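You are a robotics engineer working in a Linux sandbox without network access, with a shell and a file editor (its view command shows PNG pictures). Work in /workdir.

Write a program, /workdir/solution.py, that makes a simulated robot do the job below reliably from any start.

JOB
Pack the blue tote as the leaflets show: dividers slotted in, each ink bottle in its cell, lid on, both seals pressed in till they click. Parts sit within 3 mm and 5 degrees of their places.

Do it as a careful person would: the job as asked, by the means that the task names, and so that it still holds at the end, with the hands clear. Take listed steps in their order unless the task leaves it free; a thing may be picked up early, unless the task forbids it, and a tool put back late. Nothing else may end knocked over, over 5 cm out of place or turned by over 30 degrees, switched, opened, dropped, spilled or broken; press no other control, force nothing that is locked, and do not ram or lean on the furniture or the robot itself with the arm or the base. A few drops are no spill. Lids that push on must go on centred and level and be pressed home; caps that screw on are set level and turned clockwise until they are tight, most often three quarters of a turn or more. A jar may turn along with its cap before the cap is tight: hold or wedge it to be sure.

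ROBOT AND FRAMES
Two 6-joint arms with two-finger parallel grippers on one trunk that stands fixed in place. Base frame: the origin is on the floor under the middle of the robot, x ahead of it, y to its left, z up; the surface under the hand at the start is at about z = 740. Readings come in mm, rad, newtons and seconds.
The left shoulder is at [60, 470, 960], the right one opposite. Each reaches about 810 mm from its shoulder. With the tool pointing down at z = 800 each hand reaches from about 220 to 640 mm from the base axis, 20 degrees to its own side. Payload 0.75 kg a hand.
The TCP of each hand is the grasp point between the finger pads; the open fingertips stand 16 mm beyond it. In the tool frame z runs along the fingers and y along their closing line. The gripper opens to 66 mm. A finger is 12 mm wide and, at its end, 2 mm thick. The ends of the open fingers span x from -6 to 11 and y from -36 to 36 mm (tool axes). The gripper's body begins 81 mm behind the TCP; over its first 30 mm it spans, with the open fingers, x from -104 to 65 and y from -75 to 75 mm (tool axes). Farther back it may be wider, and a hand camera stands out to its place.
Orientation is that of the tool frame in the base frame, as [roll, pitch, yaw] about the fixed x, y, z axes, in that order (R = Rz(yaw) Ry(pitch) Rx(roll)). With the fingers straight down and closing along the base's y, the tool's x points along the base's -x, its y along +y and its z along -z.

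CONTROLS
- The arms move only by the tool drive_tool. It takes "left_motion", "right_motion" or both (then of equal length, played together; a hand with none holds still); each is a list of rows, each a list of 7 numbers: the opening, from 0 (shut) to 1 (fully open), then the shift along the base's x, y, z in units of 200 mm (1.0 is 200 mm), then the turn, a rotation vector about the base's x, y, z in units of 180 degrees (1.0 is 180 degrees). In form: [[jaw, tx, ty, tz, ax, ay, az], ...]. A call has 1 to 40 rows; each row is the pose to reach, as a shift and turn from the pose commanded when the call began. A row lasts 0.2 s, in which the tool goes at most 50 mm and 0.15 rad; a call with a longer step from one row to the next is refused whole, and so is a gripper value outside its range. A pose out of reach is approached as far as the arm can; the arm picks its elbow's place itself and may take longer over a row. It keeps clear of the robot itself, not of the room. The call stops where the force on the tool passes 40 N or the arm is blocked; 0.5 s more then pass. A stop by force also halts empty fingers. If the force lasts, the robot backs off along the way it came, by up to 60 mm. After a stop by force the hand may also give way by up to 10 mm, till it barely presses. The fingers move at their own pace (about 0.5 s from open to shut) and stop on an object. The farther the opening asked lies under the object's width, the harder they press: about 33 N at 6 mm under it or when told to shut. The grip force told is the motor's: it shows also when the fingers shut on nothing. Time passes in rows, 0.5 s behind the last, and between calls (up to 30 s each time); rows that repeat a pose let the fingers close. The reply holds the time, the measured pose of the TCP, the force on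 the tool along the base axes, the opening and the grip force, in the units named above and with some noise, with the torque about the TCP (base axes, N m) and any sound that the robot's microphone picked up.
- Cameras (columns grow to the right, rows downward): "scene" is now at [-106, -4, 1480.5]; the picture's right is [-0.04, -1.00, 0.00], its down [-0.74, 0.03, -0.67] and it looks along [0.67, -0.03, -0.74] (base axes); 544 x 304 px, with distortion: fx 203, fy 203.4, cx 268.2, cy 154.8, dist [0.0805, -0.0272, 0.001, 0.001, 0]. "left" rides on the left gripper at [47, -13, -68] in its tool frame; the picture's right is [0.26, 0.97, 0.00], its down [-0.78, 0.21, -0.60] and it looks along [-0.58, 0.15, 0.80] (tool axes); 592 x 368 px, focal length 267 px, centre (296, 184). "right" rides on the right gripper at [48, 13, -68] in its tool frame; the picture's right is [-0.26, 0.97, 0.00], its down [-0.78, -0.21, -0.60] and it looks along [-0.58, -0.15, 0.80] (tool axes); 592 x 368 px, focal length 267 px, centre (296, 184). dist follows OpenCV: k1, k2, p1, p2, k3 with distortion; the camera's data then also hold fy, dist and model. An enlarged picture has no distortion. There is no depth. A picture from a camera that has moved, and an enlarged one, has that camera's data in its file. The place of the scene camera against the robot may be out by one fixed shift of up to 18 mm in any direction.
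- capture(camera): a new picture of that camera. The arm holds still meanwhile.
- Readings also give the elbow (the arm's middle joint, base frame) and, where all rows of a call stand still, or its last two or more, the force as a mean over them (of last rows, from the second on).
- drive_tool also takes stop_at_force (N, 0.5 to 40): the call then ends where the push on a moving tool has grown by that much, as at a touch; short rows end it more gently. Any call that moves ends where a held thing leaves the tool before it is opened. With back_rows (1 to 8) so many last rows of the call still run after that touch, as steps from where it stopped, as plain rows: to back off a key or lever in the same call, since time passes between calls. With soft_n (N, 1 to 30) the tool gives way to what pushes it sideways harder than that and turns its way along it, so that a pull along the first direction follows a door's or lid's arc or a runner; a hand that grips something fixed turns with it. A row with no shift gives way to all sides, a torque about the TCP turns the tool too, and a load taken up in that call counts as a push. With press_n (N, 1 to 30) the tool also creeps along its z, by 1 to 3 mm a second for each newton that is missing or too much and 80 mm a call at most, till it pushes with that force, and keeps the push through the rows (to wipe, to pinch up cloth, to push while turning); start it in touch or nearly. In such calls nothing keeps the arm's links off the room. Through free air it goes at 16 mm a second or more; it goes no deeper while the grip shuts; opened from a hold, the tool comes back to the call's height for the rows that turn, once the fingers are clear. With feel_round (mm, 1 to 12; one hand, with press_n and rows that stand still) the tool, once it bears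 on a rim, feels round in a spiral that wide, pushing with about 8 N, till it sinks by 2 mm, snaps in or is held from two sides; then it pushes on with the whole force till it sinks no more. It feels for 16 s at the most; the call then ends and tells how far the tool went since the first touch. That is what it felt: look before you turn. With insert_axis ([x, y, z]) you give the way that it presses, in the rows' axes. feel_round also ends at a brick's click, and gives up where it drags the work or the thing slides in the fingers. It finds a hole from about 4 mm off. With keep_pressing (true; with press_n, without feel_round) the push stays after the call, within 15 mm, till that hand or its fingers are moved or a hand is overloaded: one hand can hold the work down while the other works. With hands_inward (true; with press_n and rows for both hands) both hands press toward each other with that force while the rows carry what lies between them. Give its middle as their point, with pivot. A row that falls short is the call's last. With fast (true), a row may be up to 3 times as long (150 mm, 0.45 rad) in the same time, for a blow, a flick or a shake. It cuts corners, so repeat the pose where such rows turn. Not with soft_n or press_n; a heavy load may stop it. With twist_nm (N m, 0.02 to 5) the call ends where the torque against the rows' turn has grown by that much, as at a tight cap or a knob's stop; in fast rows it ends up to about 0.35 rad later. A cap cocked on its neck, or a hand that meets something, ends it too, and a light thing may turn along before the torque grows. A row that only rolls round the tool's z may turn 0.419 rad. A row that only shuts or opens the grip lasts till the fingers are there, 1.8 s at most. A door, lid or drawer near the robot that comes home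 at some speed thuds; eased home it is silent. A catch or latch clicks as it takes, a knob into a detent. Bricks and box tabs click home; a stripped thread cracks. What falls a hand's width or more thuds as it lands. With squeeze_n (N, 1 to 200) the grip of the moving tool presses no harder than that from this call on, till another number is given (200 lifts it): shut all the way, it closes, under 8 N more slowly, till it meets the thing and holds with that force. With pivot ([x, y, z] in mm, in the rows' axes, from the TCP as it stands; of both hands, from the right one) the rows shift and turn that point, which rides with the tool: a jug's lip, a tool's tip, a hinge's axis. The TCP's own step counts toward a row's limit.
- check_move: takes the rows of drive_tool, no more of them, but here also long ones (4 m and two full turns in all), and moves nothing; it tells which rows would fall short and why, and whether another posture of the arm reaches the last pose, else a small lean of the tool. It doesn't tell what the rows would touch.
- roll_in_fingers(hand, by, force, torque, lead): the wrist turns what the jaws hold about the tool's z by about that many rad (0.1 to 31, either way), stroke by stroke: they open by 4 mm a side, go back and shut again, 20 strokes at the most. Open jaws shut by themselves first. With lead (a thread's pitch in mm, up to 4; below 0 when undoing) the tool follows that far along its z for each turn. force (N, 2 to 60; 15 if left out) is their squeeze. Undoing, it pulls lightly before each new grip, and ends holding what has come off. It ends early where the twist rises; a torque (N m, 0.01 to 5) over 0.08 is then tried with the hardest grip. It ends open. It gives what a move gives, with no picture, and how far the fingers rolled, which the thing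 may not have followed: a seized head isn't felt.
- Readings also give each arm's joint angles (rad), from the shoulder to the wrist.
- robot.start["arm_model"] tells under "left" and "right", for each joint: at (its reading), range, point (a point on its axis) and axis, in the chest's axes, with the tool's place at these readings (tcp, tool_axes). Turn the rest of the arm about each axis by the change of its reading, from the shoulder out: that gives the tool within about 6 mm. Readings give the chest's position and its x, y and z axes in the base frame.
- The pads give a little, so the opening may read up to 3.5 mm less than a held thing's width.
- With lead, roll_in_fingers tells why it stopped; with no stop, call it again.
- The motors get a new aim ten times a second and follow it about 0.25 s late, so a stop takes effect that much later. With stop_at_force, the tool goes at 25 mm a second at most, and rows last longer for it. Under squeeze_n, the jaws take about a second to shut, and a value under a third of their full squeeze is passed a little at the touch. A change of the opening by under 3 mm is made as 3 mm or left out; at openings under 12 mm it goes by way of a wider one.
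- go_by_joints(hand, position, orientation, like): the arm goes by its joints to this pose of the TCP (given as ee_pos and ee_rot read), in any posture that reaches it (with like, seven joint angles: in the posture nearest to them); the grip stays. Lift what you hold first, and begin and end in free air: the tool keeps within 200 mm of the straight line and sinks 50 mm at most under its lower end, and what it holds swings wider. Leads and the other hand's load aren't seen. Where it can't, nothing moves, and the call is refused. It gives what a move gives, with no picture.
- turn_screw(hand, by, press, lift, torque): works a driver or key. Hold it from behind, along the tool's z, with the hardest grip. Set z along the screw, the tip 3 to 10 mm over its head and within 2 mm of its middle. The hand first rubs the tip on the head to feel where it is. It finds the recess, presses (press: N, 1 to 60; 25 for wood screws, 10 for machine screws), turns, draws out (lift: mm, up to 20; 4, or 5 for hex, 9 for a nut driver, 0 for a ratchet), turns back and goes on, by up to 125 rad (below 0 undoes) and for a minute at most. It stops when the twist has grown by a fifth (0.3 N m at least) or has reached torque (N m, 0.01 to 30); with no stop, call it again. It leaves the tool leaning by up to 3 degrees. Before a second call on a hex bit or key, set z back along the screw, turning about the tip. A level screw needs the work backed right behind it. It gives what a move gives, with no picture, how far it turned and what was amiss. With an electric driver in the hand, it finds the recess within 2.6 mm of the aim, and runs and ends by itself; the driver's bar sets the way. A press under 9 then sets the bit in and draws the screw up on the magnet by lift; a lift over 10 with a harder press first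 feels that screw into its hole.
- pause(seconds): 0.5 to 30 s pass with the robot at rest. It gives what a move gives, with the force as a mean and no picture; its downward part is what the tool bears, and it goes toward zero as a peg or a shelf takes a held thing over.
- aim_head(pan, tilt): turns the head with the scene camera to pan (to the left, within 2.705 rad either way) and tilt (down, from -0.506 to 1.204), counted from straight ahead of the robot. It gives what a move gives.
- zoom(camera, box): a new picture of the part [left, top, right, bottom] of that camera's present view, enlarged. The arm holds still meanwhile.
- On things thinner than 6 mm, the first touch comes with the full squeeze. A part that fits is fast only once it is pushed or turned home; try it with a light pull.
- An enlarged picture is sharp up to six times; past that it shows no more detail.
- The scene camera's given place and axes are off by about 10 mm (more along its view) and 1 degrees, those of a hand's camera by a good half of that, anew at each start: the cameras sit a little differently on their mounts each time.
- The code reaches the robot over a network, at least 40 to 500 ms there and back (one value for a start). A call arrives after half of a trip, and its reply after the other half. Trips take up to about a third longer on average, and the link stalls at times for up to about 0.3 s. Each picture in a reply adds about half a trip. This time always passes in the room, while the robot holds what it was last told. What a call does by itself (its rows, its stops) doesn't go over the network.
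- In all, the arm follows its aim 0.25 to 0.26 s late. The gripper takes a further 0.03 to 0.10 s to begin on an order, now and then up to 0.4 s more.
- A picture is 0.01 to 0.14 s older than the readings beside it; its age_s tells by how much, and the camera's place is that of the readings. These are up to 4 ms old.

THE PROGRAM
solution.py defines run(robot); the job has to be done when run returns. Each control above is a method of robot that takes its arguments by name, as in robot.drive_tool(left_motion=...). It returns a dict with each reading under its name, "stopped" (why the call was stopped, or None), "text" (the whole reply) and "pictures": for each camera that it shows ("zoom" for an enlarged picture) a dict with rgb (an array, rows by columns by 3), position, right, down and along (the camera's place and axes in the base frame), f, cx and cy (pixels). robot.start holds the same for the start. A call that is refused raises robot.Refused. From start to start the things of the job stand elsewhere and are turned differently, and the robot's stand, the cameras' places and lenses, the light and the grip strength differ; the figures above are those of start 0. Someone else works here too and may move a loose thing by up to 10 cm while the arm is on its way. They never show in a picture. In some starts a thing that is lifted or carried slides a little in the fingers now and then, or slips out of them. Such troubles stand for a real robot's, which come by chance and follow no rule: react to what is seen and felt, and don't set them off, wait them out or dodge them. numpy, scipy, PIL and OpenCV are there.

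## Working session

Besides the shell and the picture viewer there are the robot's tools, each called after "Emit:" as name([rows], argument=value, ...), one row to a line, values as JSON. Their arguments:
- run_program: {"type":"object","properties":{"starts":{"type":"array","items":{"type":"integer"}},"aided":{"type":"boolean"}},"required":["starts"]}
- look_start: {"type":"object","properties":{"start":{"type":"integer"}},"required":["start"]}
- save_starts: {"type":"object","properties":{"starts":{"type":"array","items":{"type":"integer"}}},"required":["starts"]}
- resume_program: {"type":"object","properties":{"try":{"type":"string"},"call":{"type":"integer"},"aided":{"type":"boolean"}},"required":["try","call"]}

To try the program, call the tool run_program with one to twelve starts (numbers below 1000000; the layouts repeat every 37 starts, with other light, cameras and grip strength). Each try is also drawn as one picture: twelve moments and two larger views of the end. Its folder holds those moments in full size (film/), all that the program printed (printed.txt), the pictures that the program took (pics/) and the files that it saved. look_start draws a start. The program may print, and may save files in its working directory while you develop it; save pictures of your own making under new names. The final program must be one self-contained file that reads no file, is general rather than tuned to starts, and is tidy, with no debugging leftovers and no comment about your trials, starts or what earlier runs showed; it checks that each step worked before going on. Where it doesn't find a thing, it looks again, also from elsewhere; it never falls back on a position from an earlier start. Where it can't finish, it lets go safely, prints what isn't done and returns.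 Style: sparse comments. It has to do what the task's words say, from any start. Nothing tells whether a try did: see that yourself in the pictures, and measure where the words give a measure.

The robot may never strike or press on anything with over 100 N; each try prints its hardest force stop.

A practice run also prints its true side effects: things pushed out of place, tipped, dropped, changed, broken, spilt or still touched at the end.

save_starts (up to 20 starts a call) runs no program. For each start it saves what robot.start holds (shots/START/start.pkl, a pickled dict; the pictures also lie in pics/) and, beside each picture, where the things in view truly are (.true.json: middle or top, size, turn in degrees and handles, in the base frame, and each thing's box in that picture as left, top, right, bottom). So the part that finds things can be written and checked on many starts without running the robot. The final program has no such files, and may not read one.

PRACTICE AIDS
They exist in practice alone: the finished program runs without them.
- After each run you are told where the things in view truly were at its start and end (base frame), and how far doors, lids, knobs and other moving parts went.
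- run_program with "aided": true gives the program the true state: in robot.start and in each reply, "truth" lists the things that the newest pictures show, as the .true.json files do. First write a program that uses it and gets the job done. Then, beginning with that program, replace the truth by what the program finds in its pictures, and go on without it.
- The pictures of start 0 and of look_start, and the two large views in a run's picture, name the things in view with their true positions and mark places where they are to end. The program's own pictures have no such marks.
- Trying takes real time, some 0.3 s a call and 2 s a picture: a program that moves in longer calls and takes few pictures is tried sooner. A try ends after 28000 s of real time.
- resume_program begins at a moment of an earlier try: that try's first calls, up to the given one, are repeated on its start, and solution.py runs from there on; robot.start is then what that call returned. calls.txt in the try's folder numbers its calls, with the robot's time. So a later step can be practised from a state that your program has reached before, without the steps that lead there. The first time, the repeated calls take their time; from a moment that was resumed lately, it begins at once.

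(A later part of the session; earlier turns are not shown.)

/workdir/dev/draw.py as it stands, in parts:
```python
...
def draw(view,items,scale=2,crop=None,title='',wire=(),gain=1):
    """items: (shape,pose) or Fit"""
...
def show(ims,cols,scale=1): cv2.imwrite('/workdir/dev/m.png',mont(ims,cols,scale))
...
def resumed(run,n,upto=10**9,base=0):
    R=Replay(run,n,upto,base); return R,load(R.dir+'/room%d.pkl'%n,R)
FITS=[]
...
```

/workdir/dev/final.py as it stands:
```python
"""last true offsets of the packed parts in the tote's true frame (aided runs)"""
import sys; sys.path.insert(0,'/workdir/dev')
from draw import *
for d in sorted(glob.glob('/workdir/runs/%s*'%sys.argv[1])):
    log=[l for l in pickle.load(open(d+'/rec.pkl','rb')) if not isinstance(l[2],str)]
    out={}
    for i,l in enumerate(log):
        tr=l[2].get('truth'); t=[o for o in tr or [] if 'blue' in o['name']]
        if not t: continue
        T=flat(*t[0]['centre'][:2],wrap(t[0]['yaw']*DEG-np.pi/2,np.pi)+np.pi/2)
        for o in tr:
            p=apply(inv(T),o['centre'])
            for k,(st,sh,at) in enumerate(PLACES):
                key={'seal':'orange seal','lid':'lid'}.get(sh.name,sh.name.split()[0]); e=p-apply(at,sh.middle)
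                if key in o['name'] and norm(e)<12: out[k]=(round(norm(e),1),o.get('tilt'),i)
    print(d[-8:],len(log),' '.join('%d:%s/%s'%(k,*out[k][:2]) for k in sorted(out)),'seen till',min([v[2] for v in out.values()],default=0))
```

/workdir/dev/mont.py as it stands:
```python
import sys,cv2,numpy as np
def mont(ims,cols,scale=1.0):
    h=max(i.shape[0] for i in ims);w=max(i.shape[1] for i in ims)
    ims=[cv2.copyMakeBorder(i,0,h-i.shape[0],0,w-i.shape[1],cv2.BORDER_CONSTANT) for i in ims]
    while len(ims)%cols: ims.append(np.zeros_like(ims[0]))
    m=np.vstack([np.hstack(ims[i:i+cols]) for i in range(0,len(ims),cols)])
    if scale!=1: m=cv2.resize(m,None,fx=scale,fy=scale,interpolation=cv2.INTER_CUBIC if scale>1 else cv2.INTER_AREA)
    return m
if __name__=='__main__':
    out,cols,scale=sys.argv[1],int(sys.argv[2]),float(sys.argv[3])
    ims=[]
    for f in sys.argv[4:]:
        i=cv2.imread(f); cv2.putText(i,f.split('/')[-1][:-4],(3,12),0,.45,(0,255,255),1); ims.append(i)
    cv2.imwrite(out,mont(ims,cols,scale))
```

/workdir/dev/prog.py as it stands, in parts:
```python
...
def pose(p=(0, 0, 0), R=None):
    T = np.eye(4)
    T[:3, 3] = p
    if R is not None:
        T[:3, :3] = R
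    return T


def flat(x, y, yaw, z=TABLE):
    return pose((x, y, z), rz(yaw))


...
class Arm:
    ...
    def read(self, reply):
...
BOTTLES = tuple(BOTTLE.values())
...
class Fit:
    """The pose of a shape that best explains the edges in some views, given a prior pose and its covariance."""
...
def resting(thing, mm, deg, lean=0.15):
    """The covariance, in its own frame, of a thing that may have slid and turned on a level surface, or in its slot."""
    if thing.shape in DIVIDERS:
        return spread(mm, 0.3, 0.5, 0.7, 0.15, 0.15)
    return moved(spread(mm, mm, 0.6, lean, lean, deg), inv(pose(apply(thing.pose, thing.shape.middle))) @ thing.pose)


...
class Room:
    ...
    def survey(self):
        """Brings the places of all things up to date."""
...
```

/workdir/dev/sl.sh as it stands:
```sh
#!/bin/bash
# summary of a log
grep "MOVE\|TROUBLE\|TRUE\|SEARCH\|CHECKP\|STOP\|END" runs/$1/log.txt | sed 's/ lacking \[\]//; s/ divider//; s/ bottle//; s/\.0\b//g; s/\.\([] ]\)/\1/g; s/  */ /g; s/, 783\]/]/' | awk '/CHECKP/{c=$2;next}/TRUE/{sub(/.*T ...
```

Emit:
run_program(starts=[387,388,389,393,395,397,399,402,403,404,405,406], aided=true)

```text
start 387: the program ran to its end; ended at 1486 s after 982 calls; force stops 0; side effects: none; picture: runs/037_start387/film.png
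truly, at the start (base frame, mm): blue tote middle [528.0, 57.0, 783.0], turned -85.0 degrees; long divider middle [392.0, 54.0, 774.0], turned -86.0 degrees; short divider middle [350.0, 129.0, 774.0], turned -86.0 degrees; short divider middle [362.0, -26.0, 774.0], turned -86.0 degrees; short divider middle [315.0, 126.0, 774.0], turned -86.0 degrees; red ink bottle middle [330.0, 441.0, 776.0], turned -118.0 degrees; black ink bottle middle [352.0, 311.0, 776.0], turned -109.0 degrees; yellow ink bottle middle [660.0, 162.0, 776.0], turned -16.0 degrees; green ink bottle middle [444.0, 351.0, 776.0], turned -32.0 degrees; green ink bottle middle [523.0, 325.0, 776.0], turned -87.0 degrees; yellow ink bottle middle [627.0, 431.0, 776.0], turned -70.0 degrees; black ink bottle middle [667.0, 312.0, 776.0], turned -142.0 degrees; red ink bottle middle [436.0, 269.0, 776.0], turned -3.0 degrees; grey tote lid middle [509.0, -364.0, 757.0], turned 38.0 degrees; orange seal middle [596.0, -172.0, 749.0], turned -136.0 degrees; orange seal middle [311.0, -242.0, 749.0], turned 99.0 degrees
truly, at the end (base frame, mm): blue tote middle [520.0, 76.0, 783.0], turned -98.0 degrees; grey tote lid middle [521.0, 75.0, 837.0], turned 82.0 degrees; orange seal middle [499.0, -69.0, 830.0], turned -81.0 degrees; orange seal middle [541.0, 222.0, 830.0], turned -179.0 degrees; seal holder middle [365.0, -155.0, 751.0], turned -90.0 degrees
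undone 0

start 388: the program ran to its end; ended at 1621 s after 977 calls; force stops 0; side effects: none; picture: runs/037_start388/film.png
truly, at the start (base frame, mm): blue tote middle [481.0, -73.0, 783.0], turned 89.0 degrees; long divider middle [351.0, 36.0, 774.0], turned -96.0 degrees; short divider middle [324.0, 118.0, 774.0], turned -96.0 degrees; short divider middle [306.0, -37.0, 774.0], turned -96.0 degrees; short divider middle [288.0, 122.0, 774.0], turned -96.0 degrees; red ink bottle middle [430.0, 404.0, 776.0], turned 68.0 degrees; black ink bottle middle [447.0, 180.0, 776.0], turned -179.0 degrees; yellow ink bottle middle [611.0, 163.0, 776.0], turned 147.0 degrees; green ink bottle middle [576.0, 456.0, 776.0], turned 137.0 degrees; green ink bottle middle [624.0, 61.0, 776.0], turned -43.0 degrees; yellow ink bottle middle [336.0, 464.0, 776.0], turned -109.0 degrees; black ink bottle middle [444.0, 272.0, 776.0], turned -111.0 degrees; red ink bottle middle [363.0, 272.0, 776.0], turned 174.0 degrees; grey tote lid middle [423.0, -426.0, 757.0], turned -22.0 degrees; orange seal middle [239.0, -224.0, 749.0], turned 122.0 degrees; orange seal middle [350.0, -147.0, 749.0], turned -14.0 degrees
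truly, at the end (base frame, mm): blue tote middle [464.0, -9.0, 783.0], turned 81.0 degrees; grey tote lid middle [464.0, -8.0, 837.0], turned -99.0 degrees; orange seal middle [441.0, -154.0, 830.0], turned -63.0 degrees; orange seal middle [486.0, 137.0, 830.0], turned 57.0 degrees; seal holder middle [315.0, -230.0, 751.0], turned -88.0 degrees
trying again: the green bottle is not where it was
trying again: the black bottle is not seen in the hand
undone 0

start 389: the program ran to its end; ended at 1882 s after 1066 calls; force stops 0; side effects: none; picture: runs/037_start389/film.png
truly, at the start (base frame, mm): blue tote middle [535.0, 6.0, 783.0], turned -100.0 degrees; long divider middle [386.0, 66.0, 774.0], turned -93.0 degrees; short divider middle [355.0, 146.0, 774.0], turned -93.0 degrees; short divider middle [346.0, -10.0, 774.0], turned -93.0 degrees; short divider middle [319.0, 148.0, 774.0], turned -93.0 degrees; red ink bottle middle [525.0, 392.0, 776.0], turned -82.0 degrees; black ink bottle middle [324.0, 301.0, 776.0], turned 57.0 degrees; yellow ink bottle middle [524.0, 471.0, 776.0], turned 16.0 degrees; green ink bottle middle [444.0, 331.0, 776.0], turned -45.0 degrees; green ink bottle middle [660.0, 263.0, 776.0], turned 50.0 degrees; yellow ink bottle middle [348.0, 423.0, 776.0], turned -168.0 degrees; black ink bottle middle [459.0, 226.0, 776.0], turned 19.0 degrees; red ink bottle middle [436.0, 450.0, 776.0], turned 114.0 degrees; grey tote lid middle [524.0, -376.0, 757.0], turned 178.0 degrees; orange seal middle [375.0, -208.0, 749.0], turned 147.0 degrees; orange seal middle [308.0, -272.0, 749.0], turned -3.0 degrees
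truly, at the end (base frame, mm): blue tote middle [494.0, 41.0, 783.0], turned -98.0 degrees; grey tote lid middle [495.0, 41.0, 837.0], turned -98.0 degrees; orange seal middle [514.0, 187.0, 830.0], turned 39.0 degrees; orange seal middle [475.0, -105.0, 830.0], turned -67.0 degrees; seal holder middle [366.0, -154.0, 751.0], turned -90.0 degrees
undone 0

start 393: the program ran to its end; ended at 1794 s after 1065 calls; force stops 0; side effects: none; picture: runs/037_start393/film.png
truly, at the start (base frame, mm): blue tote middle [496.0, 72.0, 783.0], turned 90.0 degrees; long divider middle [373.0, 55.0, 774.0], turned -89.0 degrees; short divider middle [336.0, 132.0, 774.0], turned -89.0 degrees; short divider middle [339.0, -24.0, 774.0], turned -89.0 degrees; short divider middle [300.0, 131.0, 774.0], turned -89.0 degrees; red ink bottle middle [621.0, 143.0, 776.0], turned 22.0 degrees; black ink bottle middle [321.0, 376.0, 776.0], turned 35.0 degrees; yellow ink bottle middle [599.0, 346.0, 776.0], turned 91.0 degrees; green ink bottle middle [454.0, 406.0, 776.0], turned -133.0 degrees; green ink bottle middle [520.0, 313.0, 776.0], turned -71.0 degrees; yellow ink bottle middle [340.0, 489.0, 776.0], turned -129.0 degrees; black ink bottle middle [558.0, 442.0, 776.0], turned 126.0 degrees; red ink bottle middle [419.0, 289.0, 776.0], turned -109.0 degrees; grey tote lid middle [448.0, -290.0, 757.0], turned -2.0 degrees; orange seal middle [476.0, -153.0, 749.0], turned 116.0 degrees; orange seal middle [604.0, -163.0, 749.0], turned -122.0 degrees
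truly, at the end (base frame, mm): blue tote middle [478.0, 95.0, 783.0], turned 89.0 degrees; grey tote lid middle [477.0, 95.0, 837.0], turned 89.0 degrees; orange seal middle [481.0, 242.0, 830.0], turned 33.0 degrees; orange seal middle [476.0, -52.0, 830.0], turned -74.0 degrees; seal holder middle [315.0, -155.0, 751.0], turned -90.0 degrees
trying again: the tote is not where it was
trying again: the arm was stopped
trying again: the arm was stopped
undone 0

start 395: the program ran to its end; ended at 1988 s after 1103 calls; force stops 0; side effects: none; picture: runs/037_start395/film.png
truly, at the start (base frame, mm): blue tote middle [563.0, -55.0, 783.0], turned -92.0 degrees; long divider middle [438.0, -57.0, 774.0], turned -91.0 degrees; short divider middle [403.0, 22.0, 774.0], turned -91.0 degrees; short divider middle [401.0, -134.0, 774.0], turned -91.0 degrees; short divider middle [367.0, 22.0, 774.0], turned -91.0 degrees; red ink bottle middle [659.0, 157.0, 776.0], turned -11.0 degrees; black ink bottle middle [575.0, 204.0, 776.0], turned 156.0 degrees; yellow ink bottle middle [725.0, 244.0, 776.0], turned -110.0 degrees; green ink bottle middle [383.0, 186.0, 776.0], turned 2.0 degrees; green ink bottle middle [656.0, 340.0, 776.0], turned -46.0 degrees; yellow ink bottle middle [385.0, 360.0, 776.0], turned -110.0 degrees; black ink bottle middle [526.0, 336.0, 776.0], turned 83.0 degrees; red ink bottle middle [472.0, 189.0, 776.0], turned 27.0 degrees; grey tote lid middle [574.0, -503.0, 757.0], turned -125.0 degrees; orange seal middle [566.0, -265.0, 749.0], turned -31.0 degrees; orange seal middle [390.0, -355.0, 749.0], turned -95.0 degrees
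truly, at the end (base frame, mm): blue tote middle [540.0, 20.0, 783.0], turned -90.0 degrees; grey tote lid middle [540.0, 20.0, 837.0], turned -90.0 degrees; orange seal middle [539.0, -127.0, 830.0], turned -72.0 degrees; orange seal middle [540.0, 167.0, 830.0], turned 68.0 degrees; seal holder middle [415.0, -255.0, 751.0], turned -90.0 degrees
undone 0

start 397: the program ran to its end; ended at 2555 s after 1684 calls; force stops 0; side effects: none; picture: runs/037_start397/film.png
truly, at the start (base frame, mm): blue tote middle [516.0, 34.0, 783.0], turned -85.0 degrees; long divider middle [401.0, 50.0, 774.0], turned -90.0 degrees; short divider middle [365.0, 128.0, 774.0], turned -90.0 degrees; short divider middle [365.0, -28.0, 774.0], turned -90.0 degrees; short divider middle [329.0, 128.0, 774.0], turned -90.0 degrees; red ink bottle middle [484.0, 488.0, 776.0], turned -59.0 degrees; black ink bottle middle [377.0, 269.0, 776.0], turned 24.0 degrees; yellow ink bottle middle [511.0, 392.0, 776.0], turned -66.0 degrees; green ink bottle middle [634.0, 476.0, 776.0], turned -127.0 degrees; green ink bottle middle [383.0, 452.0, 776.0], turned 139.0 degrees; yellow ink bottle middle [421.0, 361.0, 776.0], turned 49.0 degrees; black ink bottle middle [662.0, 94.0, 776.0], turned -56.0 degrees; red ink bottle middle [526.0, 303.0, 776.0], turned -68.0 degrees; grey tote lid middle [525.0, -394.0, 757.0], turned 50.0 degrees; orange seal middle [565.0, -175.0, 749.0], turned 14.0 degrees; orange seal middle [400.0, -129.0, 749.0], turned -10.0 degrees
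truly, at the end (base frame, mm): blue tote middle [528.0, -82.0, 783.0], turned -90.0 degrees; long divider middle [528.0, -82.0, 770.0], turned -90.0 degrees; short divider middle [528.0, -82.0, 770.0], turned 0.0 degrees; short divider middle [528.0, -147.0, 770.0], turned 180.0 degrees; short divider middle [528.0, -18.0, 770.0], turned 180.0 degrees; black ink bottle middle [495.0, -50.0, 780.0], turned 6.0 degrees; yellow ink bottle middle [496.0, -112.0, 780.0], turned -53.0 degrees; green ink bottle middle [560.0, 14.0, 780.0], turned -96.0 degrees; green ink bottle middle [495.0, -179.0, 780.0], turned 92.0 degrees; yellow ink bottle middle [560.0, -51.0, 780.0], turned -146.0 degrees; black ink bottle middle [561.0, -114.0, 780.0], turned -10.0 degrees; grey tote lid middle [528.0, -83.0, 837.0], turned -90.0 degrees; orange seal middle [528.0, -229.0, 830.0], turned -107.0 degrees; orange seal middle [528.0, 65.0, 830.0], turned -146.0 degrees; seal holder middle [375.0, -171.0, 751.0], turned -91.0 degrees
undone 0

start 399: the program ran to its end; ended at 721 s after 442 calls; force stops 0; side effects: none; picture: runs/037_start399/film.png
truly, at the start (base frame, mm): blue tote middle [513.0, -46.0, 783.0], turned -94.0 degrees; long divider middle [401.0, -50.0, 774.0], turned -90.0 degrees; short divider middle [365.0, 28.0, 774.0], turned -90.0 degrees; short divider middle [365.0, -128.0, 774.0], turned -90.0 degrees; short divider middle [329.0, 28.0, 774.0], turned -90.0 degrees; red ink bottle middle [414.0, 282.0, 776.0], turned -73.0 degrees; black ink bottle middle [610.0, 208.0, 776.0], turned -153.0 degrees; yellow ink bottle middle [522.0, 216.0, 776.0], turned 105.0 degrees; green ink bottle middle [376.0, 411.0, 776.0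], turned -180.0 degrees; green ink bottle middle [602.0, 337.0, 776.0], turned -32.0 degrees; yellow ink bottle middle [375.0, 197.0, 776.0], turned 174.0 degrees; black ink bottle middle [659.0, 89.0, 776.0], turned 25.0 degrees; red ink bottle middle [485.0, 365.0, 776.0], turned -80.0 degrees; grey tote lid middle [491.0, -498.0, 757.0], turned -110.0 degrees; orange seal middle [290.0, -177.0, 749.0], turned 106.0 degrees; orange seal middle [475.0, -287.0, 749.0], turned 50.0 degrees
truly, at the end (base frame, mm): blue tote middle [516.0, -41.0, 783.0], turned -94.0 degrees; long divider middle [516.0, -41.0, 770.0], turned -94.0 degrees; short divider middle [516.0, -41.0, 770.0], turned 176.0 degrees; short divider middle [521.0, 23.0, 770.0], turned -4.0 degrees; short divider middle [511.0, -104.0, 770.0], turned 176.0 degrees; red ink bottle middle [414.0, 282.0, 776.0], turned -73.0 degrees; black ink bottle middle [610.0, 208.0, 776.0], turned -153.0 degrees; yellow ink bottle middle [529.0, 281.0, 776.0], turned 120.0 degrees; green ink bottle middle [376.0, 411.0, 776.0], turned -180.0 degrees; green ink bottle middle [602.0, 337.0, 776.0], turned -32.0 degrees; yellow ink bottle middle [375.0, 197.0, 776.0], turned 174.0 degrees; black ink bottle middle [659.0, 89.0, 776.0], turned 25.0 degrees; red ink bottle middle [485.0, 365.0, 776.0], turned -80.0 degrees; grey tote lid middle [491.0, -498.0, 757.0], turned -110.0 degrees; orange seal middle [290.0, -177.0, 749.0], turned 106.0 degrees; orange seal middle [475.0, -287.0, 749.0], turned 50.0 degrees
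trying again: the black bottle is not where it was
trying again: the black bottle is not where it was
trying again: the black bottle is not where it was
trying again: the black bottle is not where it was
trying again: the black bottle is not where it was
trying again: the black bottle is not where it was
abort

start 402: the program ran to its end; ended at 1797 s after 971 calls; force stops 0; side effects: none; picture: runs/037_start402/film.png
truly, at the start (base frame, mm): blue tote middle [475.0, -2.0, 783.0], turned -86.0 degrees; long divider middle [352.0, -19.0, 774.0], turned -93.0 degrees; short divider middle [321.0, 61.0, 774.0], turned -93.0 degrees; short divider middle [312.0, -95.0, 774.0], turned -93.0 degrees; short divider middle [285.0, 63.0, 774.0], turned -93.0 degrees; red ink bottle middle [287.0, 217.0, 776.0], turned 89.0 degrees; black ink bottle middle [432.0, 386.0, 776.0], turned -101.0 degrees; yellow ink bottle middle [590.0, 233.0, 776.0], turned -146.0 degrees; green ink bottle middle [336.0, 441.0, 776.0], turned 125.0 degrees; green ink bottle middle [602.0, 30.0, 776.0], turned -96.0 degrees; yellow ink bottle middle [595.0, 393.0, 776.0], turned -69.0 degrees; black ink bottle middle [346.0, 314.0, 776.0], turned -180.0 degrees; red ink bottle middle [477.0, 288.0, 776.0], turned 21.0 degrees; grey tote lid middle [433.0, -397.0, 757.0], turned 9.0 degrees; orange seal middle [360.0, -265.0, 749.0], turned 165.0 degrees; orange seal middle [420.0, -256.0, 749.0], turned -159.0 degrees
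truly, at the end (base frame, mm): blue tote middle [466.0, 101.0, 783.0], turned -96.0 degrees; grey tote lid middle [465.0, 101.0, 837.0], turned -96.0 degrees; orange seal middle [450.0, -45.0, 830.0], turned -83.0 degrees; orange seal middle [482.0, 247.0, 830.0], turned 39.0 degrees; seal holder middle [315.0, -205.0, 751.0], turned -90.0 degrees
trying again: the tote is not where it was
undone 0

start 403: the program ran to its end; ended at 1206 s after 707 calls; force stops 0; side effects: none; picture: runs/037_start403/film.png
truly, at the start (base frame, mm): blue tote middle [583.0, -27.0, 783.0], turned -106.0 degrees; long divider middle [393.0, 12.0, 774.0], turned -92.0 degrees; short divider middle [360.0, 91.0, 774.0], turned -92.0 degrees; short divider middle [355.0, -65.0, 774.0], turned -92.0 degrees; short divider middle [324.0, 92.0, 774.0], turned -92.0 degrees; red ink bottle middle [513.0, 406.0, 776.0], turned -40.0 degrees; black ink bottle middle [368.0, 468.0, 776.0], turned 80.0 degrees; yellow ink bottle middle [633.0, 239.0, 776.0], turned -63.0 degrees; green ink bottle middle [622.0, 393.0, 776.0], turned -110.0 degrees; green ink bottle middle [544.0, 225.0, 776.0], turned 11.0 degrees; yellow ink bottle middle [381.0, 336.0, 776.0], turned 166.0 degrees; black ink bottle middle [322.0, 251.0, 776.0], turned -179.0 degrees; red ink bottle middle [432.0, 238.0, 776.0], turned -80.0 degrees; grey tote lid middle [556.0, -406.0, 757.0], turned 134.0 degrees; orange seal middle [444.0, -133.0, 749.0], turned 100.0 degrees; orange seal middle [352.0, -257.0, 749.0], turned -29.0 degrees
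truly, at the end (base frame, mm): blue tote middle [500.0, 41.0, 783.0], turned -98.0 degrees; long divider middle [500.0, 40.0, 770.0], turned -98.0 degrees; short divider middle [510.0, 104.0, 770.0], turned 172.0 degrees; short divider middle [490.0, -23.0, 770.0], turned 171.0 degrees; short divider middle [500.0, 41.0, 770.0], turned 172.0 degrees; red ink bottle middle [513.0, 406.0, 776.0], turned -40.0 degrees; black ink bottle middle [368.0, 468.0, 776.0], turned 80.0 degrees; yellow ink bottle middle [536.0, 68.0, 780.0], turned -87.0 degrees; green ink bottle middle [546.0, 132.0, 780.0], turned -88.0 degrees; green ink bottle middle [544.0, 225.0, 776.0], turned 11.0 degrees; yellow ink bottle middle [463.0, 10.0, 780.0], turned -172.0 degrees; black ink bottle middle [471.0, 77.0, 780.0], turned 172.0 degrees; red ink bottle middle [482.0, 141.0, 780.0], turned -104.0 degrees; grey tote lid middle [556.0, -406.0, 757.0], turned 134.0 degrees; orange seal middle [395.0, -290.0, 749.0], turned 52.0 degrees; orange seal middle [352.0, -257.0, 749.0], turned -29.0 degrees
trying again: the hand was stopped
stopped: no green bottle is in sight and reach
undone 7

start 404: the program ran to its end; ended at 941 s after 539 calls; force stops 0; side effects: none; picture: runs/037_start404/film.png
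truly, at the start (base frame, mm): blue tote middle [540.0, -150.0, 783.0], turned -90.0 degrees; long divider middle [384.0, -155.0, 774.0], turned -93.0 degrees; short divider middle [351.0, -75.0, 774.0], turned -93.0 degrees; short divider middle [344.0, -231.0, 774.0], turned -93.0 degrees; short divider middle [315.0, -73.0, 774.0], turned -93.0 degrees; red ink bottle middle [625.0, 158.0, 776.0], turned -76.0 degrees; black ink bottle middle [474.0, 233.0, 776.0], turned 73.0 degrees; yellow ink bottle middle [663.0, 58.0, 776.0], turned 59.0 degrees; green ink bottle middle [340.0, 76.0, 776.0], turned 45.0 degrees; green ink bottle middle [434.0, 82.0, 776.0], turned 168.0 degrees; yellow ink bottle middle [324.0, 208.0, 776.0], turned -98.0 degrees; black ink bottle middle [676.0, -74.0, 776.0], turned -82.0 degrees; red ink bottle middle [655.0, 289.0, 776.0], turned 171.0 degrees; grey tote lid middle [568.0, -535.0, 757.0], turned 89.0 degrees; orange seal middle [454.0, -354.0, 749.0], turned 8.0 degrees; orange seal middle [445.0, -229.0, 749.0], turned 2.0 degrees
truly, at the end (base frame, mm): blue tote middle [504.0, -163.0, 783.0], turned -83.0 degrees; long divider middle [504.0, -163.0, 770.0], turned -83.0 degrees; short divider middle [504.0, -163.0, 770.0], turned -173.0 degrees; short divider middle [495.0, -100.0, 770.0], turned 8.0 degrees; short divider middle [512.0, -226.0, 770.0], turned -173.0 degrees; red ink bottle middle [625.0, 158.0, 776.0], turned -76.0 degrees; black ink bottle middle [474.0, 233.0, 776.0], turned 73.0 degrees; yellow ink bottle middle [663.0, 58.0, 776.0], turned 59.0 degrees; green ink bottle middle [525.0, -63.0, 780.0], turned 38.0 degrees; green ink bottle middle [484.0, -263.0, 780.0], turned -4.0 degrees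; yellow ink bottle middle [324.0, 208.0, 776.0], turned -98.0 degrees; black ink bottle middle [676.0, -74.0, 776.0], turned -82.0 degrees; red ink bottle middle [655.0, 289.0, 776.0], turned 171.0 degrees; grey tote lid middle [568.0, -535.0, 757.0], turned 89.0 degrees; orange seal middle [454.0, -354.0, 749.0], turned 8.0 degrees; divider rack middle [347.0, -153.0, 751.0], turned -93.0 degrees
trying again: the seal is not between the fingers
trying again: the yellow bottle is not where it was
trying again: the yellow bottle is not where it was
trying again: the yellow bottle is not where it was
trying again: the yellow bottle is not where it was
trying again: the yellow bottle is not where it was
abort

start 405: the program ran to its end; ended at 2195 s after 1325 calls; force stops 0; side effects: none; picture: runs/037_start405/film.png
truly, at the start (base frame, mm): blue tote middle [521.0, 45.0, 783.0], turned -86.0 degrees; long divider middle [401.0, 50.0, 774.0], turned -90.0 degrees; short divider middle [365.0, 128.0, 774.0], turned -90.0 degrees; short divider middle [365.0, -28.0, 774.0], turned -90.0 degrees; short divider middle [329.0, 128.0, 774.0], turned -90.0 degrees; red ink bottle middle [630.0, 423.0, 776.0], turned 100.0 degrees; black ink bottle middle [380.0, 260.0, 776.0], turned -53.0 degrees; yellow ink bottle middle [667.0, 103.0, 776.0], turned 66.0 degrees; green ink bottle middle [537.0, 499.0, 776.0], turned -91.0 degrees; green ink bottle middle [496.0, 264.0, 776.0], turned 45.0 degrees; yellow ink bottle middle [498.0, 397.0, 776.0], turned 142.0 degrees; black ink bottle middle [665.0, 218.0, 776.0], turned -67.0 degrees; red ink bottle middle [629.0, 317.0, 776.0], turned 127.0 degrees; grey tote lid middle [519.0,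 -378.0, 757.0], turned -127.0 degrees; orange seal middle [485.0, -168.0, 749.0], turned 85.0 degrees; orange seal middle [281.0, -48.0, 749.0], turned 83.0 degrees
truly, at the end (base frame, mm): blue tote middle [516.0, 24.0, 783.0], turned -89.0 degrees; grey tote lid middle [516.0, 25.0, 837.0], turned -89.0 degrees; orange seal middle [518.0, -123.0, 830.0], turned -57.0 degrees; orange seal middle [514.0, 171.0, 830.0], turned -180.0 degrees; seal holder middle [365.0, -155.0, 751.0], turned -90.0 degrees
undone 0

start 406: the program ran to its end; ended at 1572 s after 972 calls; force stops 0; side effects: none; picture: runs/037_start406/film.png
truly, at the start (base frame, mm): blue tote middle [523.0, 59.0, 783.0], turned -99.0 degrees; long divider middle [382.0, 46.0, 774.0], turned -90.0 degrees; short divider middle [347.0, 124.0, 774.0], turned -90.0 degrees; short divider middle [346.0, -32.0, 774.0], turned -90.0 degrees; short divider middle [311.0, 125.0, 774.0], turned -90.0 degrees; red ink bottle middle [588.0, 274.0, 776.0], turned 5.0 degrees; black ink bottle middle [428.0, 309.0, 776.0], turned 151.0 degrees; yellow ink bottle middle [560.0, 378.0, 776.0], turned 142.0 degrees; green ink bottle middle [425.0, 411.0, 776.0], turned 177.0 degrees; green ink bottle middle [666.0, 256.0, 776.0], turned 18.0 degrees; yellow ink bottle middle [457.0, 511.0, 776.0], turned 169.0 degrees; black ink bottle middle [563.0, 483.0, 776.0], turned 111.0 degrees; red ink bottle middle [512.0, 288.0, 776.0], turned -102.0 degrees; grey tote lid middle [462.0, -398.0, 757.0], turned -34.0 degrees; orange seal middle [298.0, -154.0, 749.0], turned -75.0 degrees; orange seal middle [551.0, -181.0, 749.0], turned -55.0 degrees
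truly, at the end (base frame, mm): blue tote middle [475.0, 52.0, 783.0], turned -91.0 degrees; grey tote lid middle [475.0, 51.0, 837.0], turned -91.0 degrees; orange seal middle [477.0, 199.0, 830.0], turned 89.0 degrees; orange seal middle [474.0, -95.0, 830.0], turned -79.0 degrees; seal holder middle [365.0, -155.0, 751.0], turned -90.0 degrees
undone 0
```

```bash
cd /workdir; python dev/final.py 037; for s in 399 404; do echo == $s; grep -v "^   \(bring\|withdraw\|grip\)" runs/037_start$s/log.txt | tail -42 | cut -c1-170; done
```

```text
start387 982 0:0.0/0 1:0.0/0 2:0.8/0 3:0.2/0 4:0.9/0 5:1.8/0 6:1.2/0 7:0.6/0 8:0.4/0 9:0.8/0 10:0.5/0 11:1.2/0 12:1.4/0 13:0.7/0 14:0.8/0 seen till 837
start388 977 0:0.0/0 1:1.4/0 2:1.3/0 3:0.2/0 4:1.5/0 5:1.5/0 6:1.5/0 7:1.1/0 8:1.0/0 9:0.4/0 10:0.7/0 11:0.5/0 12:1.0/0 13:1.3/0 14:0.2/0 seen till 820
start389 1066 0:0.0/0 1:0.0/0 2:0.4/0 3:1.0/0 4:1.2/0 5:1.2/0 6:0.5/0 7:0.7/0 8:1.4/0 9:1.4/0 10:0.8/0 11:1.6/0 12:1.0/0 13:0.6/0 14:1.5/0 seen till 888
start393 1065 0:0.0/0 1:0.0/0 2:0.1/0 3:0.1/0 4:0.9/0 5:0.4/0 6:1.1/0 7:0.5/0 8:1.2/0 9:0.5/0 10:1.2/0 11:0.4/0 12:1.0/0 13:0.4/0 14:0.6/0 seen till 916
start395 1103 0:0.0/0 1:0.0/0 2:1.0/0 3:0.0/0 4:0.8/0 5:0.8/0 6:2.5/0 7:0.6/0 8:0.6/0 9:0.6/0 10:0.8/0 11:0.8/0 12:0.0/0 13:0.0/0 14:1.0/0 seen till 970
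start397 1684 0:0.0/0 1:0.0/0 2:0.0/0 3:1.0/0 4:0.8/0 5:0.8/0 6:1.2/0 7:2.1/0 8:0.6/0 9:0.6/0 10:1.6/0 11:0.8/0 12:1.0/0 13:0.0/0 14:0.0/0 seen till 1509
start399 442 0:0.0/0 1:0.0/0 2:0.6/0 3:1.0/0 seen till 441
start402 971 0:0.0/0 1:0.0/0 2:0.5/0 3:0.5/0 4:0.8/0 5:0.9/0 6:0.7/0 7:0.8/0 8:2.4/0 9:1.0/0 10:0.5/0 11:0.7/0 12:1.0/0 13:0.7/0 14:0.7/0 seen till 846
start403 707 0:1.0/0 1:0.0/0 2:1.2/0 3:1.3/0 4:0.5/0 6:0.7/0 7:3.9/0 9:1.3/0 11:0.8/0 seen till 706
start404 539 0:0.0/0 1:0.0/0 2:1.3/0 3:0.6/0 4:0.6/0 5:0.6/0 seen till 538
start405 1325 0:1.4/0 1:0.0/0 2:1.5/0 3:0.1/1 4:1.2/0 5:1.0/0 6:1.5/0 7:0.6/0 8:1.7/0 9:1.2/0 10:1.3/0 11:1.2/0 12:1.0/0 13:0.6/0 14:0.6/0 seen till 1165
start406 972 0:0.0/0 1:0.0/0 2:0.1/0 3:1.1/0 4:0.4/0 5:1.6/0 6:1.1/0 7:1.2/0 8:1.2/0 9:1.2/0 10:1.2/0 11:1.1/0 12:1.0/0 13:0.6/0 14:1.6/0 seen till 820
== 399
   fit111 tote s n[338] s1.00 d[-0.  0.  0. -0. -0.  0.] sd[0.1 0.5 0.5 0.1 0.2 0.1]
   fit112 tote l n[338] s1.00 d[-1.1 -1.2  1.3  0.   0.3 -0.1] sd[0.6 0.3 0.6 0.2 0.1 0.1]
   fit113 tote r n[338] s1.00 d[-0.5  1.6 -2.4  0.3  0.1  0.1] sd[0.4 0.2 0.5 0.2 0.1 0.1]
MOVE left black bottle [683.  90.]->[550. 400.] place None cost 7.5 tilt 47,48 cpu 1 lacking []
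   fit114 black  l n[16] s0.13 d[ 1.6  1.9  0.  -0.  -0.   0. ] sd[0.4 0.4 0.3 0.1 0.1 3. ]
TROUBLE the black bottle is not where it was
CHECKPOINT 383 t 638.4
   fit115 tote s n[337] s1.00 d[ 0.  0.  0. -0. -0.  0.] sd[0.1 0.5 0.5 0.1 0.2 0.1]
   fit116 tote l n[338] s1.00 d[-0.6 -1.2  1.2  0.   0.3 -0.1] sd[0.6 0.3 0.6 0.2 0.1 0.1]
   fit117 tote r n[338] s1.00 d[-0.5  1.6 -2.4  0.3  0.1  0.1] sd[0.4 0.2 0.5 0.2 0.1 0.1]
MOVE left black bottle [683.  90.]->[550. 400.] place None cost 7.5 tilt 47,48 cpu 2 lacking []
   fit118 black  l n[20] s0.16 d[-0.5  2.  -0.1  0.   0.   0. ] sd[0.3 0.3 0.3 0.1 0.1 3. ]
TROUBLE the black bottle is not where it was
CHECKPOINT 395 t 656.3
   fit119 tote s n[338] s1.00 d[-0.  0.  0.  0. -0. -0.] sd[0.1 0.5 0.5 0.1 0.2 0.1]
   fit120 tote l n[338] s1.00 d[-0.8 -0.2  0.7  0.1  0.2 -0.1] sd[0.6 0.3 0.6 0.2 0.1 0.1]
   fit121 tote r n[338] s1.00 d[-0.5  1.6 -2.5  0.3  0.1  0.1] sd[0.4 0.2 0.5 0.2 0.1 0.1]
MOVE left black bottle [683.  90.]->[550. 400.] place None cost 7.6 tilt 47,48 cpu 2 lacking []
   fit122 black  l n[19] s0.16 d[-0.2  1.6  0.1  0.  -0.  -0. ] sd[0.4 0.3 0.3 0.1 0.1 3. ]
TROUBLE the black bottle is not where it was
CHECKPOINT 407 t 674.5
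   fit123 tote s n[338] s1.00 d[-0.  0.  0.  0. -0. -0.] sd[0.1 0.5 0.5 0.1 0.2 0.1]
   fit124 tote l n[338] s1.00 d[-1.1 -1.   1.3  0.   0.3 -0.1] sd[0.6 0.3 0.6 0.2 0.1 0.1]
   fit125 tote r n[338] s1.00 d[-0.5  1.6 -2.5  0.3  0.1  0. ] sd[0.4 0.2 0.5 0.2 0.1 0.1]
MOVE left black bottle [683.  90.]->[550. 400.] place None cost 7.6 tilt 47,48 cpu 2 lacking []
   fit126 black  l n[15] s0.13 d[3.4 2.9 0.4 0.  0.  0. ] sd[0.4 0.4 0.3 0.1 0.1 3. ]
TROUBLE the black bottle is not where it was
CHECKPOINT 419 t 691.9
   fit127 tote s n[338] s1.00 d[-0.  0.  0.  0. -0. -0.] sd[0.1 0.5 0.5 0.1 0.2 0.1]
   fit128 tote l n[338] s1.00 d[-0.9  0.1  0.8  0.1  0.3 -0.1] sd[0.6 0.3 0.6 0.2 0.1 0.1]
   fit129 tote r n[338] s1.00 d[-0.5  1.6 -2.5  0.3  0.1  0. ] sd[0.4 0.2 0.5 0.2 0.1 0.1]
MOVE left black bottle [683.  90.]->[550. 400.] place None cost 8.5 tilt 48,48 cpu 1 lacking []
   fit130 black  l n[16] s0.13 d[ 0.9  2.9  0.3 -0.  -0.  -0. ] sd[0.4 0.3 0.3 0.1 0.1 3. ]
TROUBLE the black bottle is not where it was
CHECKPOINT 431 t 708.9
   fit131 tote s n[338] s1.00 d[-0.  0. -0.  0. -0.  0.] sd[0.1 0.5 0.5 0.1 0.2 0.1]
   fit132 tote l n[338] s1.00 d[-0.9 -0.9  0.9  0.   0.2 -0.1] sd[0.6 0.3 0.6 0.2 0.1 0.1]
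   fit133 tote r n[338] s1.00 d[-0.5  1.6 -2.5  0.3  0.1  0.1] sd[0.4 0.2 0.5 0.2 0.1 0.1]
MOVE left black bottle [683.  90.]->[550. 400.] place None cost 8.3 tilt 48,48 cpu 1 lacking []
   fit134 black  l n[21] s0.17 d[ 0.9  0.2 -0.2  0.  -0.  -0. ] sd[0.4 0.3 0.3 0.1 0.1 3. ]
TROUBLE the black bottle is not where it was
ABORT
== 404
   fit137 tote l n[282] s0.99 d[ 0.  0.  0. -0. -0.  0.] sd[0.3 0.1 0.2 0.  0.  0.1]
   fit138 green  r+s+l n[62, 88, 102] s0.84 d[ 0.7  0.   0.3 -0.  -0.  -0. ] sd[0.1 0.1 0.1 0.1 0.1 0.1]
   fit139 green  r+s+l n[62, 86, 104] s0.84 d[ 0.8  0.1  0.3 -0.7 -0.5 -0. ] sd[0.1 0.1 0.1 0.2 0.2 0.6]
   TRUE green bottle [-0.3 -0.5 -0.3] tilt 0 yaw -11.0 tote [504.0, -163.0, 783.0] -83.0
CHECKPOINT 481 t 845.6
   fit140 tote s n[338] s1.00 d[-0.  0.  0. -0.  0.  0.] sd[0.3 0.6 0.6 0.1 0.1 0.1]
   fit141 tote l n[336] s0.99 d[ 0.2 -0.  -0.  -0.1 -0.2  0.1] sd[0.6 0.2 0.5 0.2 0.1 0.1]
   fit142 tote r n[335] s1.00 d[-1.2  0.1 -1.5 -0.1  0.4  0.2] sd[0.3 0.3 0.5 0.2 0.1 0.1]
   fit143 green  s+l+r n[44, 55, 57] s0.93 d[-0.5 -0.6  0.4  0.  -0.1  0. ] sd[0.1 0.1 0.1 0.2 0.2 0.2]
   fit144 green  s+l+r n[42, 56, 59] s0.95 d[-0.4 -0.6  0.5 -0.1 -0.4 -0. ] sd[0.1 0.1 0.1 0.3 0.3 1. ]
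MOVE right yellow bottle [319. 207.]->[ 527. -128.] place 6 cost 2.5 tilt 47,47 cpu 2 lacking []
   fit145 yellow r n[45] s0.39 d[-1.3 -0.4 -0.4 -0.  -0.1  0. ] sd[0.1 0.3 0.2 0.1 0.1 3. ]
TROUBLE the yellow bottle is not where it was
CHECKPOINT 492 t 866.0
   fit146 tote s n[338] s1.00 d[-0.  0.  0.  0.  0. -0.] sd[0.3 0.6 0.6 0.1 0.1 0.1]
   fit147 tote l n[338] s1.00 d[ 0.2 -0.1 -0.  -0.1 -0.2  0.1] sd[0.6 0.2 0.5 0.2 0.1 0.1]
   fit148 tote r n[332] s1.00 d[-1.3  0.7 -1.8 -0.   0.4  0.2] sd[0.3 0.3 0.5 0.2 0.1 0.1]
MOVE right yellow bottle [319. 207.]->[ 527. -128.] place 6 cost 2.5 tilt 48,47 cpu 1 lacking []
   fit149 yellow r n[53] s0.47 d[-0.5 -0.5  0.3 -0.  -0.1  0. ] sd[0.1 0.3 0.2 0.1 0.1 3. ]
TROUBLE the yellow bottle is not where it was
CHECKPOINT 504 t 886.4
   fit150 tote s n[338] s1.00 d[-0. -0. -0.  0.  0.  0.] sd[0.3 0.6 0.6 0.1 0.1 0.1]
   fit151 tote l n[337] s1.00 d[ 0.1 -0.  -0.  -0.1 -0.2  0.1] sd[0.6 0.2 0.5 0.2 0.1 0.1]
   fit152 tote r n[331] s1.00 d[-0.8  1.  -1.8  0.   0.4  0.2] sd[0.3 0.3 0.5 0.2 0.1 0.1]
MOVE right yellow bottle [319. 207.]->[ 527. -128.] place 6 cost 3.0 tilt 48,47 cpu 1 lacking []
   fit153 yellow r n[49] s0.40 d[-1.7 -0.6 -0.4 -0.1 -0.1  0. ] sd[0.2 0.3 0.2 0.1 0.1 3. ]
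TROUBLE the yellow bottle is not where it was
CHECKPOINT 516 t 907.4
   fit154 tote s n[338] s1.00 d[-0. -0. -0. -0. -0. -0.] sd[0.3 0.6 0.6 0.1 0.1 0.1]
   fit155 tote l n[338] s1.00 d[ 0.2 -0.1 -0.  -0.1 -0.2  0.1] sd[0.6 0.2 0.5 0.2 0.1 0.1]
   fit156 tote r n[333] s1.00 d[-1.1  0.2 -1.3 -0.1  0.4  0.2] sd[0.3 0.3 0.5 0.2 0.1 0.1]
MOVE right yellow bottle [319. 207.]->[ 527. -128.] place 6 cost 3.1 tilt 48,47 cpu 1 lacking []
   fit157 yellow r n[54] s0.46 d[-1.3 -0.7 -0.5 -0.1 -0.1  0. ] sd[0.1 0.3 0.2 0.1 0.1 3. ]
TROUBLE the yellow bottle is not where it was
CHECKPOINT 528 t 927.4
   fit158 tote s n[338] s1.00 d[ 0. -0.  0. -0.  0. -0.] sd[0.3 0.6 0.6 0.1 0.1 0.1]
   fit159 tote l n[337] s1.00 d[ 0.2 -0.1 -0.  -0.1 -0.2  0.1] sd[0.6 0.2 0.5 0.2 0.1 0.1]
   fit160 tote r n[335] s1.00 d[-0.7  1.  -1.5  0.   0.4  0.2] sd[0.3 0.3 0.5 0.2 0.1 0.1]
MOVE right yellow bottle [319. 207.]->[ 527. -128.] place 6 cost 2.9 tilt 48,47 cpu 1 lacking []
   fit161 yellow r n[48] s0.44 d[-1.4 -1.1 -0.1 -0.  -0.1  0. ] sd[0.1 0.3 0.2 0.1 0.1 3. ]
TROUBLE the yellow bottle is not where it was
ABORT
```

```bash
cd /workdir && dev/sl.sh 037_start403; tail -50 runs/037_start403/log.txt | cut -c1-170
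```

```text
42 MOVE right tote [582 -27]->[530 -80] place None cost 0.9 tilt 36,36 cpu 26 => [ 1 -2 0] tilt 0 yaw 0 tote [531, -82] -83
94 MOVE right PUSH seal [ 446 -149] by [ 2 -43 0] cpu 2 => [ 6.8 -34 0.6] tilt 91 yaw -3 tote [531, -82] -83
119 MOVE right long [392 12]->[529 -82] place 0 cost 1.1 tilt 18,17 cpu 3 => [-1 0.1 0 ] tilt 0 yaw 0 tote [530, -82] -83
178 MOVE right seal [ 451 -183]->[ 406 -301] place None cost 9.3 tilt 25,10 cpu 4 => [ 0.8 -0.8 0 ] tilt 91 yaw -45 tote [530, -82] -83
206 MOVE right short [354 -63]->[ 536 -146] place 3 cost 0.5 tilt 9,8 cpu 2 => [0.6 0.7 0 ] tilt 0 yaw 0 tote [531, -82] -83
261 MOVE right short [321 92]->[529 -82] place 1 cost 1.7 tilt 9,8 cpu 1 => [0.1 1 0 ] tilt 0 yaw 0 tote [531, -82] -83
315 MOVE right short [357 90]->[522 -19] place 2 cost 3.2 tilt 18,17 cpu 2 => [ 0.4 -0.9 0 ] tilt 0 yaw 0 tote [530, -83] -83
371 MOVE right tote [529 -84]->[500 40] place None cost 0.2 tilt 8,8 cpu 2 => [-0 1 0] tilt 0 yaw 0 tote [500, 41] -98
402 MOVE left black [321 251]->[471 77] place 9 cost 0.2 tilt 17,16 cpu 2 => [-0.4 1.2 -0.3] tilt 0 yaw 0 tote [500, 41] -98
450 MOVE left yellow [633 240]->[535 67] place 6 cost 0.4 tilt 24,23 cpu 2 => [-0.3 0.6 -0.3] tilt 0 yaw 11 tote [500, 41] -98
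501 MOVE left red [431 238]->[480 141] place 11 cost 0.4 tilt 0,0 cpu 1 => [ 0 -0.8 -0.3] tilt 0 yaw -6 tote [500, 41] -98
563 MOVE left green [621 393]->[544 131] place 4 cost 0.7 tilt 31,30 cpu 1 => [ 0 -0.4 -0.3] tilt 0 yaw 10 tote [500, 41] -98
604 MOVE left yellow [380 337]->[461 14] place 7 cost 0.7 tilt 17,16 cpu 1 => [-1.6 -1.9 -0.3] tilt 0 yaw 15 tote [500, 41] -98
651 TROUBLE audit yellow True
651 MOVE left yellow [463 12]->[461 14] place 7 cost 0.7 tilt 23,23 cpu 1
651  STOP 672 stopped in row 8 (left hand): the held thing left the tool; the commanded pose is now the measured o
651 TROUBLE the hand was stopped
678 SEARCH [] -> []
678 SEARCH [] -> []
678 SEARCH [] -> []
678 STOPPED no green is in sight and reach y: room.work()
678 END 7 1189 cpu 91.965760331
   bring h25 miss[0.2 0.2 0.7] F[-6.3  7.5 -2. ] true[-31.1  32.8  65. ] tilt0
   bring h1 miss[ 0.3 -0.5 -0.2] F[-1.2  0.4 -1.7] true[-31.9  31.7  41. ] tilt0
   grip 49.7 true[-33.8  30.4  40. ] tilt0
   withdraw true[-33.8  30.4  40. ] tilt0
   TRUE yellow bottle [-1.6 -1.9 -0.3] tilt 0 yaw 15.0 tote [500.0, 41.0, 783.0] -98.0
CHECKPOINT 651 t 1146.0
   fit196 tote s n[338] s1.00 d[-0.  0.  0.  0. -0. -0.] sd[0.2 0.6 0.5 0.1 0.2 0.1]
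   fit197 tote l n[338] s1.00 d[ 0.  -0.2  0.1  0.1  0.2 -0.2] sd[0.4 0.3 0.6 0.2 0.1 0.1]
   fit198 tote r n[330] s0.98 d[-0.5  3.1 -3.1  0.2  0.2  0.3] sd[0.5 0.2 0.4 0.2 0.1 0.1]
   fit199 yellow s+l+r n[46, 60, 70] s0.96 d[-0.7  2.1  0.6 -0.   0.  -0. ] sd[0.1 0.1 0.1 0.2 0.2 0.2]
   fit200 yellow s+l+r n[45, 60, 70] s0.96 d[-0.8  2.1  0.7 -0.   0.1  0. ] sd[0.1 0.1 0.1 0.3 0.3 1. ]
TROUBLE audit yellow bottle True
MOVE left yellow bottle [463.  12.]->[461.  14.] place 7 cost 0.7 tilt 23,23 cpu 1 lacking []
   fit201 yellow l n[54] s0.81 d[-0.7  0.3  0.2  0.   0.  -0. ] sd[0.2 0.1 0.2 0.1 0.1 3. ]
   fit202 yellow l n[55] s0.87 d[ 0.3 -0.3  0.3  0.1  0.  -0. ] sd[0.2 0.1 0.2 0.1 0.1 2. ]
   grip 43.7 
   grip 28.9 
  STOP 672 stopped in row 8 (left hand): the held thing left the tool; the commanded pose is now the measured one
TROUBLE the hand was stopped
   grip 49.7 
   withdraw 
   withdraw 
CHECKPOINT 678 t 1189.0
   fit203 tote s n[338] s1.00 d[-0.  0.  0.  0.  0. -0.] sd[0.2 0.6 0.5 0.1 0.2 0.1]
   fit204 tote l n[338] s1.00 d[ 0.7 -1.9  0.6 -0.   0.1 -0.1] sd[0.4 0.3 0.6 0.2 0.1 0.1]
   fit205 tote r n[332] s0.98 d[-0.6  3.1 -3.1  0.2  0.2  0.3] sd[0.5 0.2 0.4 0.2 0.1 0.1]
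SEARCH [] -> []
   fit206 tote s n[338] s1.00 d[-0.  0.  0.  0.  0. -0.] sd[0.2 0.6 0.5 0.1 0.2 0.1]
   fit207 tote l n[338] s1.00 d[ 0.7 -2.   0.6 -0.   0.1 -0.1] sd[0.4 0.3 0.6 0.2 0.1 0.1]
   fit208 tote r n[331] s0.98 d[-0.6  3.1 -3.1  0.2  0.2  0.3] sd[0.5 0.2 0.4 0.2 0.1 0.1]
SEARCH [] -> []
   fit209 tote s n[338] s1.00 d[-0.  0.  0.  0.  0.  0.] sd[0.2 0.6 0.5 0.1 0.2 0.1]
   fit210 tote l n[338] s1.00 d[ 0.8 -2.   0.6 -0.   0.1 -0.1] sd[0.4 0.3 0.6 0.2 0.1 0.1]
   fit211 tote r n[330] s0.98 d[-0.6  3.1 -3.1  0.2  0.2  0.3] sd[0.5 0.2 0.4 0.2 0.1 0.1]
SEARCH [] -> []
   fit212 tote s n[338] s1.00 d[-0.  0.  0.  0.  0. -0.] sd[0.2 0.6 0.5 0.1 0.2 0.1]
   fit213 tote l n[338] s1.00 d[ 0.8 -2.1  0.5 -0.   0.1 -0.1] sd[0.4 0.3 0.6 0.2 0.1 0.1]
   fit214 tote r n[331] s0.98 d[-0.6  3.1 -3.1  0.2  0.2  0.3] sd[0.5 0.2 0.4 0.2 0.1 0.1]
STOPPED no green bottle is in sight and reach y: room.work()
         ~~~~~~~~~^^
  File "solution.py", line 1941, in work
    move = self.next_move()
  File "solution.py", line 2148, in next_move
    t0 = time.process_time(); m = nm(s)
                                  ~~^^^
  File "solution.py", line 1931, in next_move
    raise Trouble(f"no {self.undone()[0].name} is in sight and reach")
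prog.Trouble: no green bottle is in sight and reach

END 7 1189.0 cpu 91.965760331
```

```bash
cd /workdir && cat > /tmp/a1.py <<'EOF'
exec(open('/workdir/dev/draw.py').read())
ims=[cv2.imread('runs/037_start399/fits/114_0.jpg'),cv2.imread('runs/037_start404/fits/145_0.jpg')]
R,room=resumed('037_start399',383); FITS.clear(); room.survey()
f=[f for f in FITS if f.shape in BOTTLES][0]; print(f.share,f.count,f.pose[:3,3])
v=f.views[0]; ims.append(draw(v,[f],1.5,gain=1.5))
t=f.but
g=Fit(t.shape,flat(659,89,0),resting(t,3,3),[v],t); print(g.share,g.count,g.pose[:3,3]); ims.append(draw(v,[g],1.5,gain=1.5))
show(ims,2,0.9)
EOF
python /tmp/a1.py; dev/sl.sh 037_start399
```

```text
0.5546218487394958 66 [682.9   89.6  740.06]
1.0 86 [661.95  86.9  739.95]

43 MOVE right long [406 -52]->[515 -48] place 0 cost 1.3 tilt 18,18 cpu 23 => [-0 -0 0] tilt 0 yaw 0 tote [516, -43] -94
121 MOVE right short [332 28]->[ 513 -109] place 3 cost 0.6 tilt 9,9 cpu 1 => [ 0.9 -0.4 0 ] tilt 0 yaw 0 tote [517, -42] -94
186 MOVE right short [367 27]->[518 -44] place 1 cost 2.8 tilt 17,18 cpu 2 => [-0 0 0] tilt 0 yaw 0 tote [516, -42] -94
251 MOVE left short [ 367 -131]->[522 20] place 2 cost 4.9 tilt 17,18 cpu 2 => [ 0.2 -0.5 0 ] tilt 0 yaw 0 tote [516, -41] -94
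339 MOVE left yellow [525 215]->[530 280] place None cost 4.4 tilt 0,0 cpu 3 => [-1 1 -0.3] tilt 0 yaw 34 tote [516, -41] -94
371 MOVE left black [683 90]->[550 400] place None cost 7.5 tilt 47,48 cpu 1
371 TROUBLE the black is not where it was
383 MOVE left black [683 90]->[550 400] place None cost 7.5 tilt 47,48 cpu 2
383 TROUBLE the black is not where it was
395 MOVE left black [683 90]->[550 400] place None cost 7.6 tilt 47,48 cpu 2
395 TROUBLE the black is not where it was
407 MOVE left black [683 90]->[550 400] place None cost 7.6 tilt 47,48 cpu 2
407 TROUBLE the black is not where it was
419 MOVE left black [683 90]->[550 400] place None cost 8.5 tilt 48,48 cpu 1
419 TROUBLE the black is not where it was
431 MOVE left black [683 90]->[550 400] place None cost 8.3 tilt 48,48 cpu 1
431 TROUBLE the black is not where it was
```

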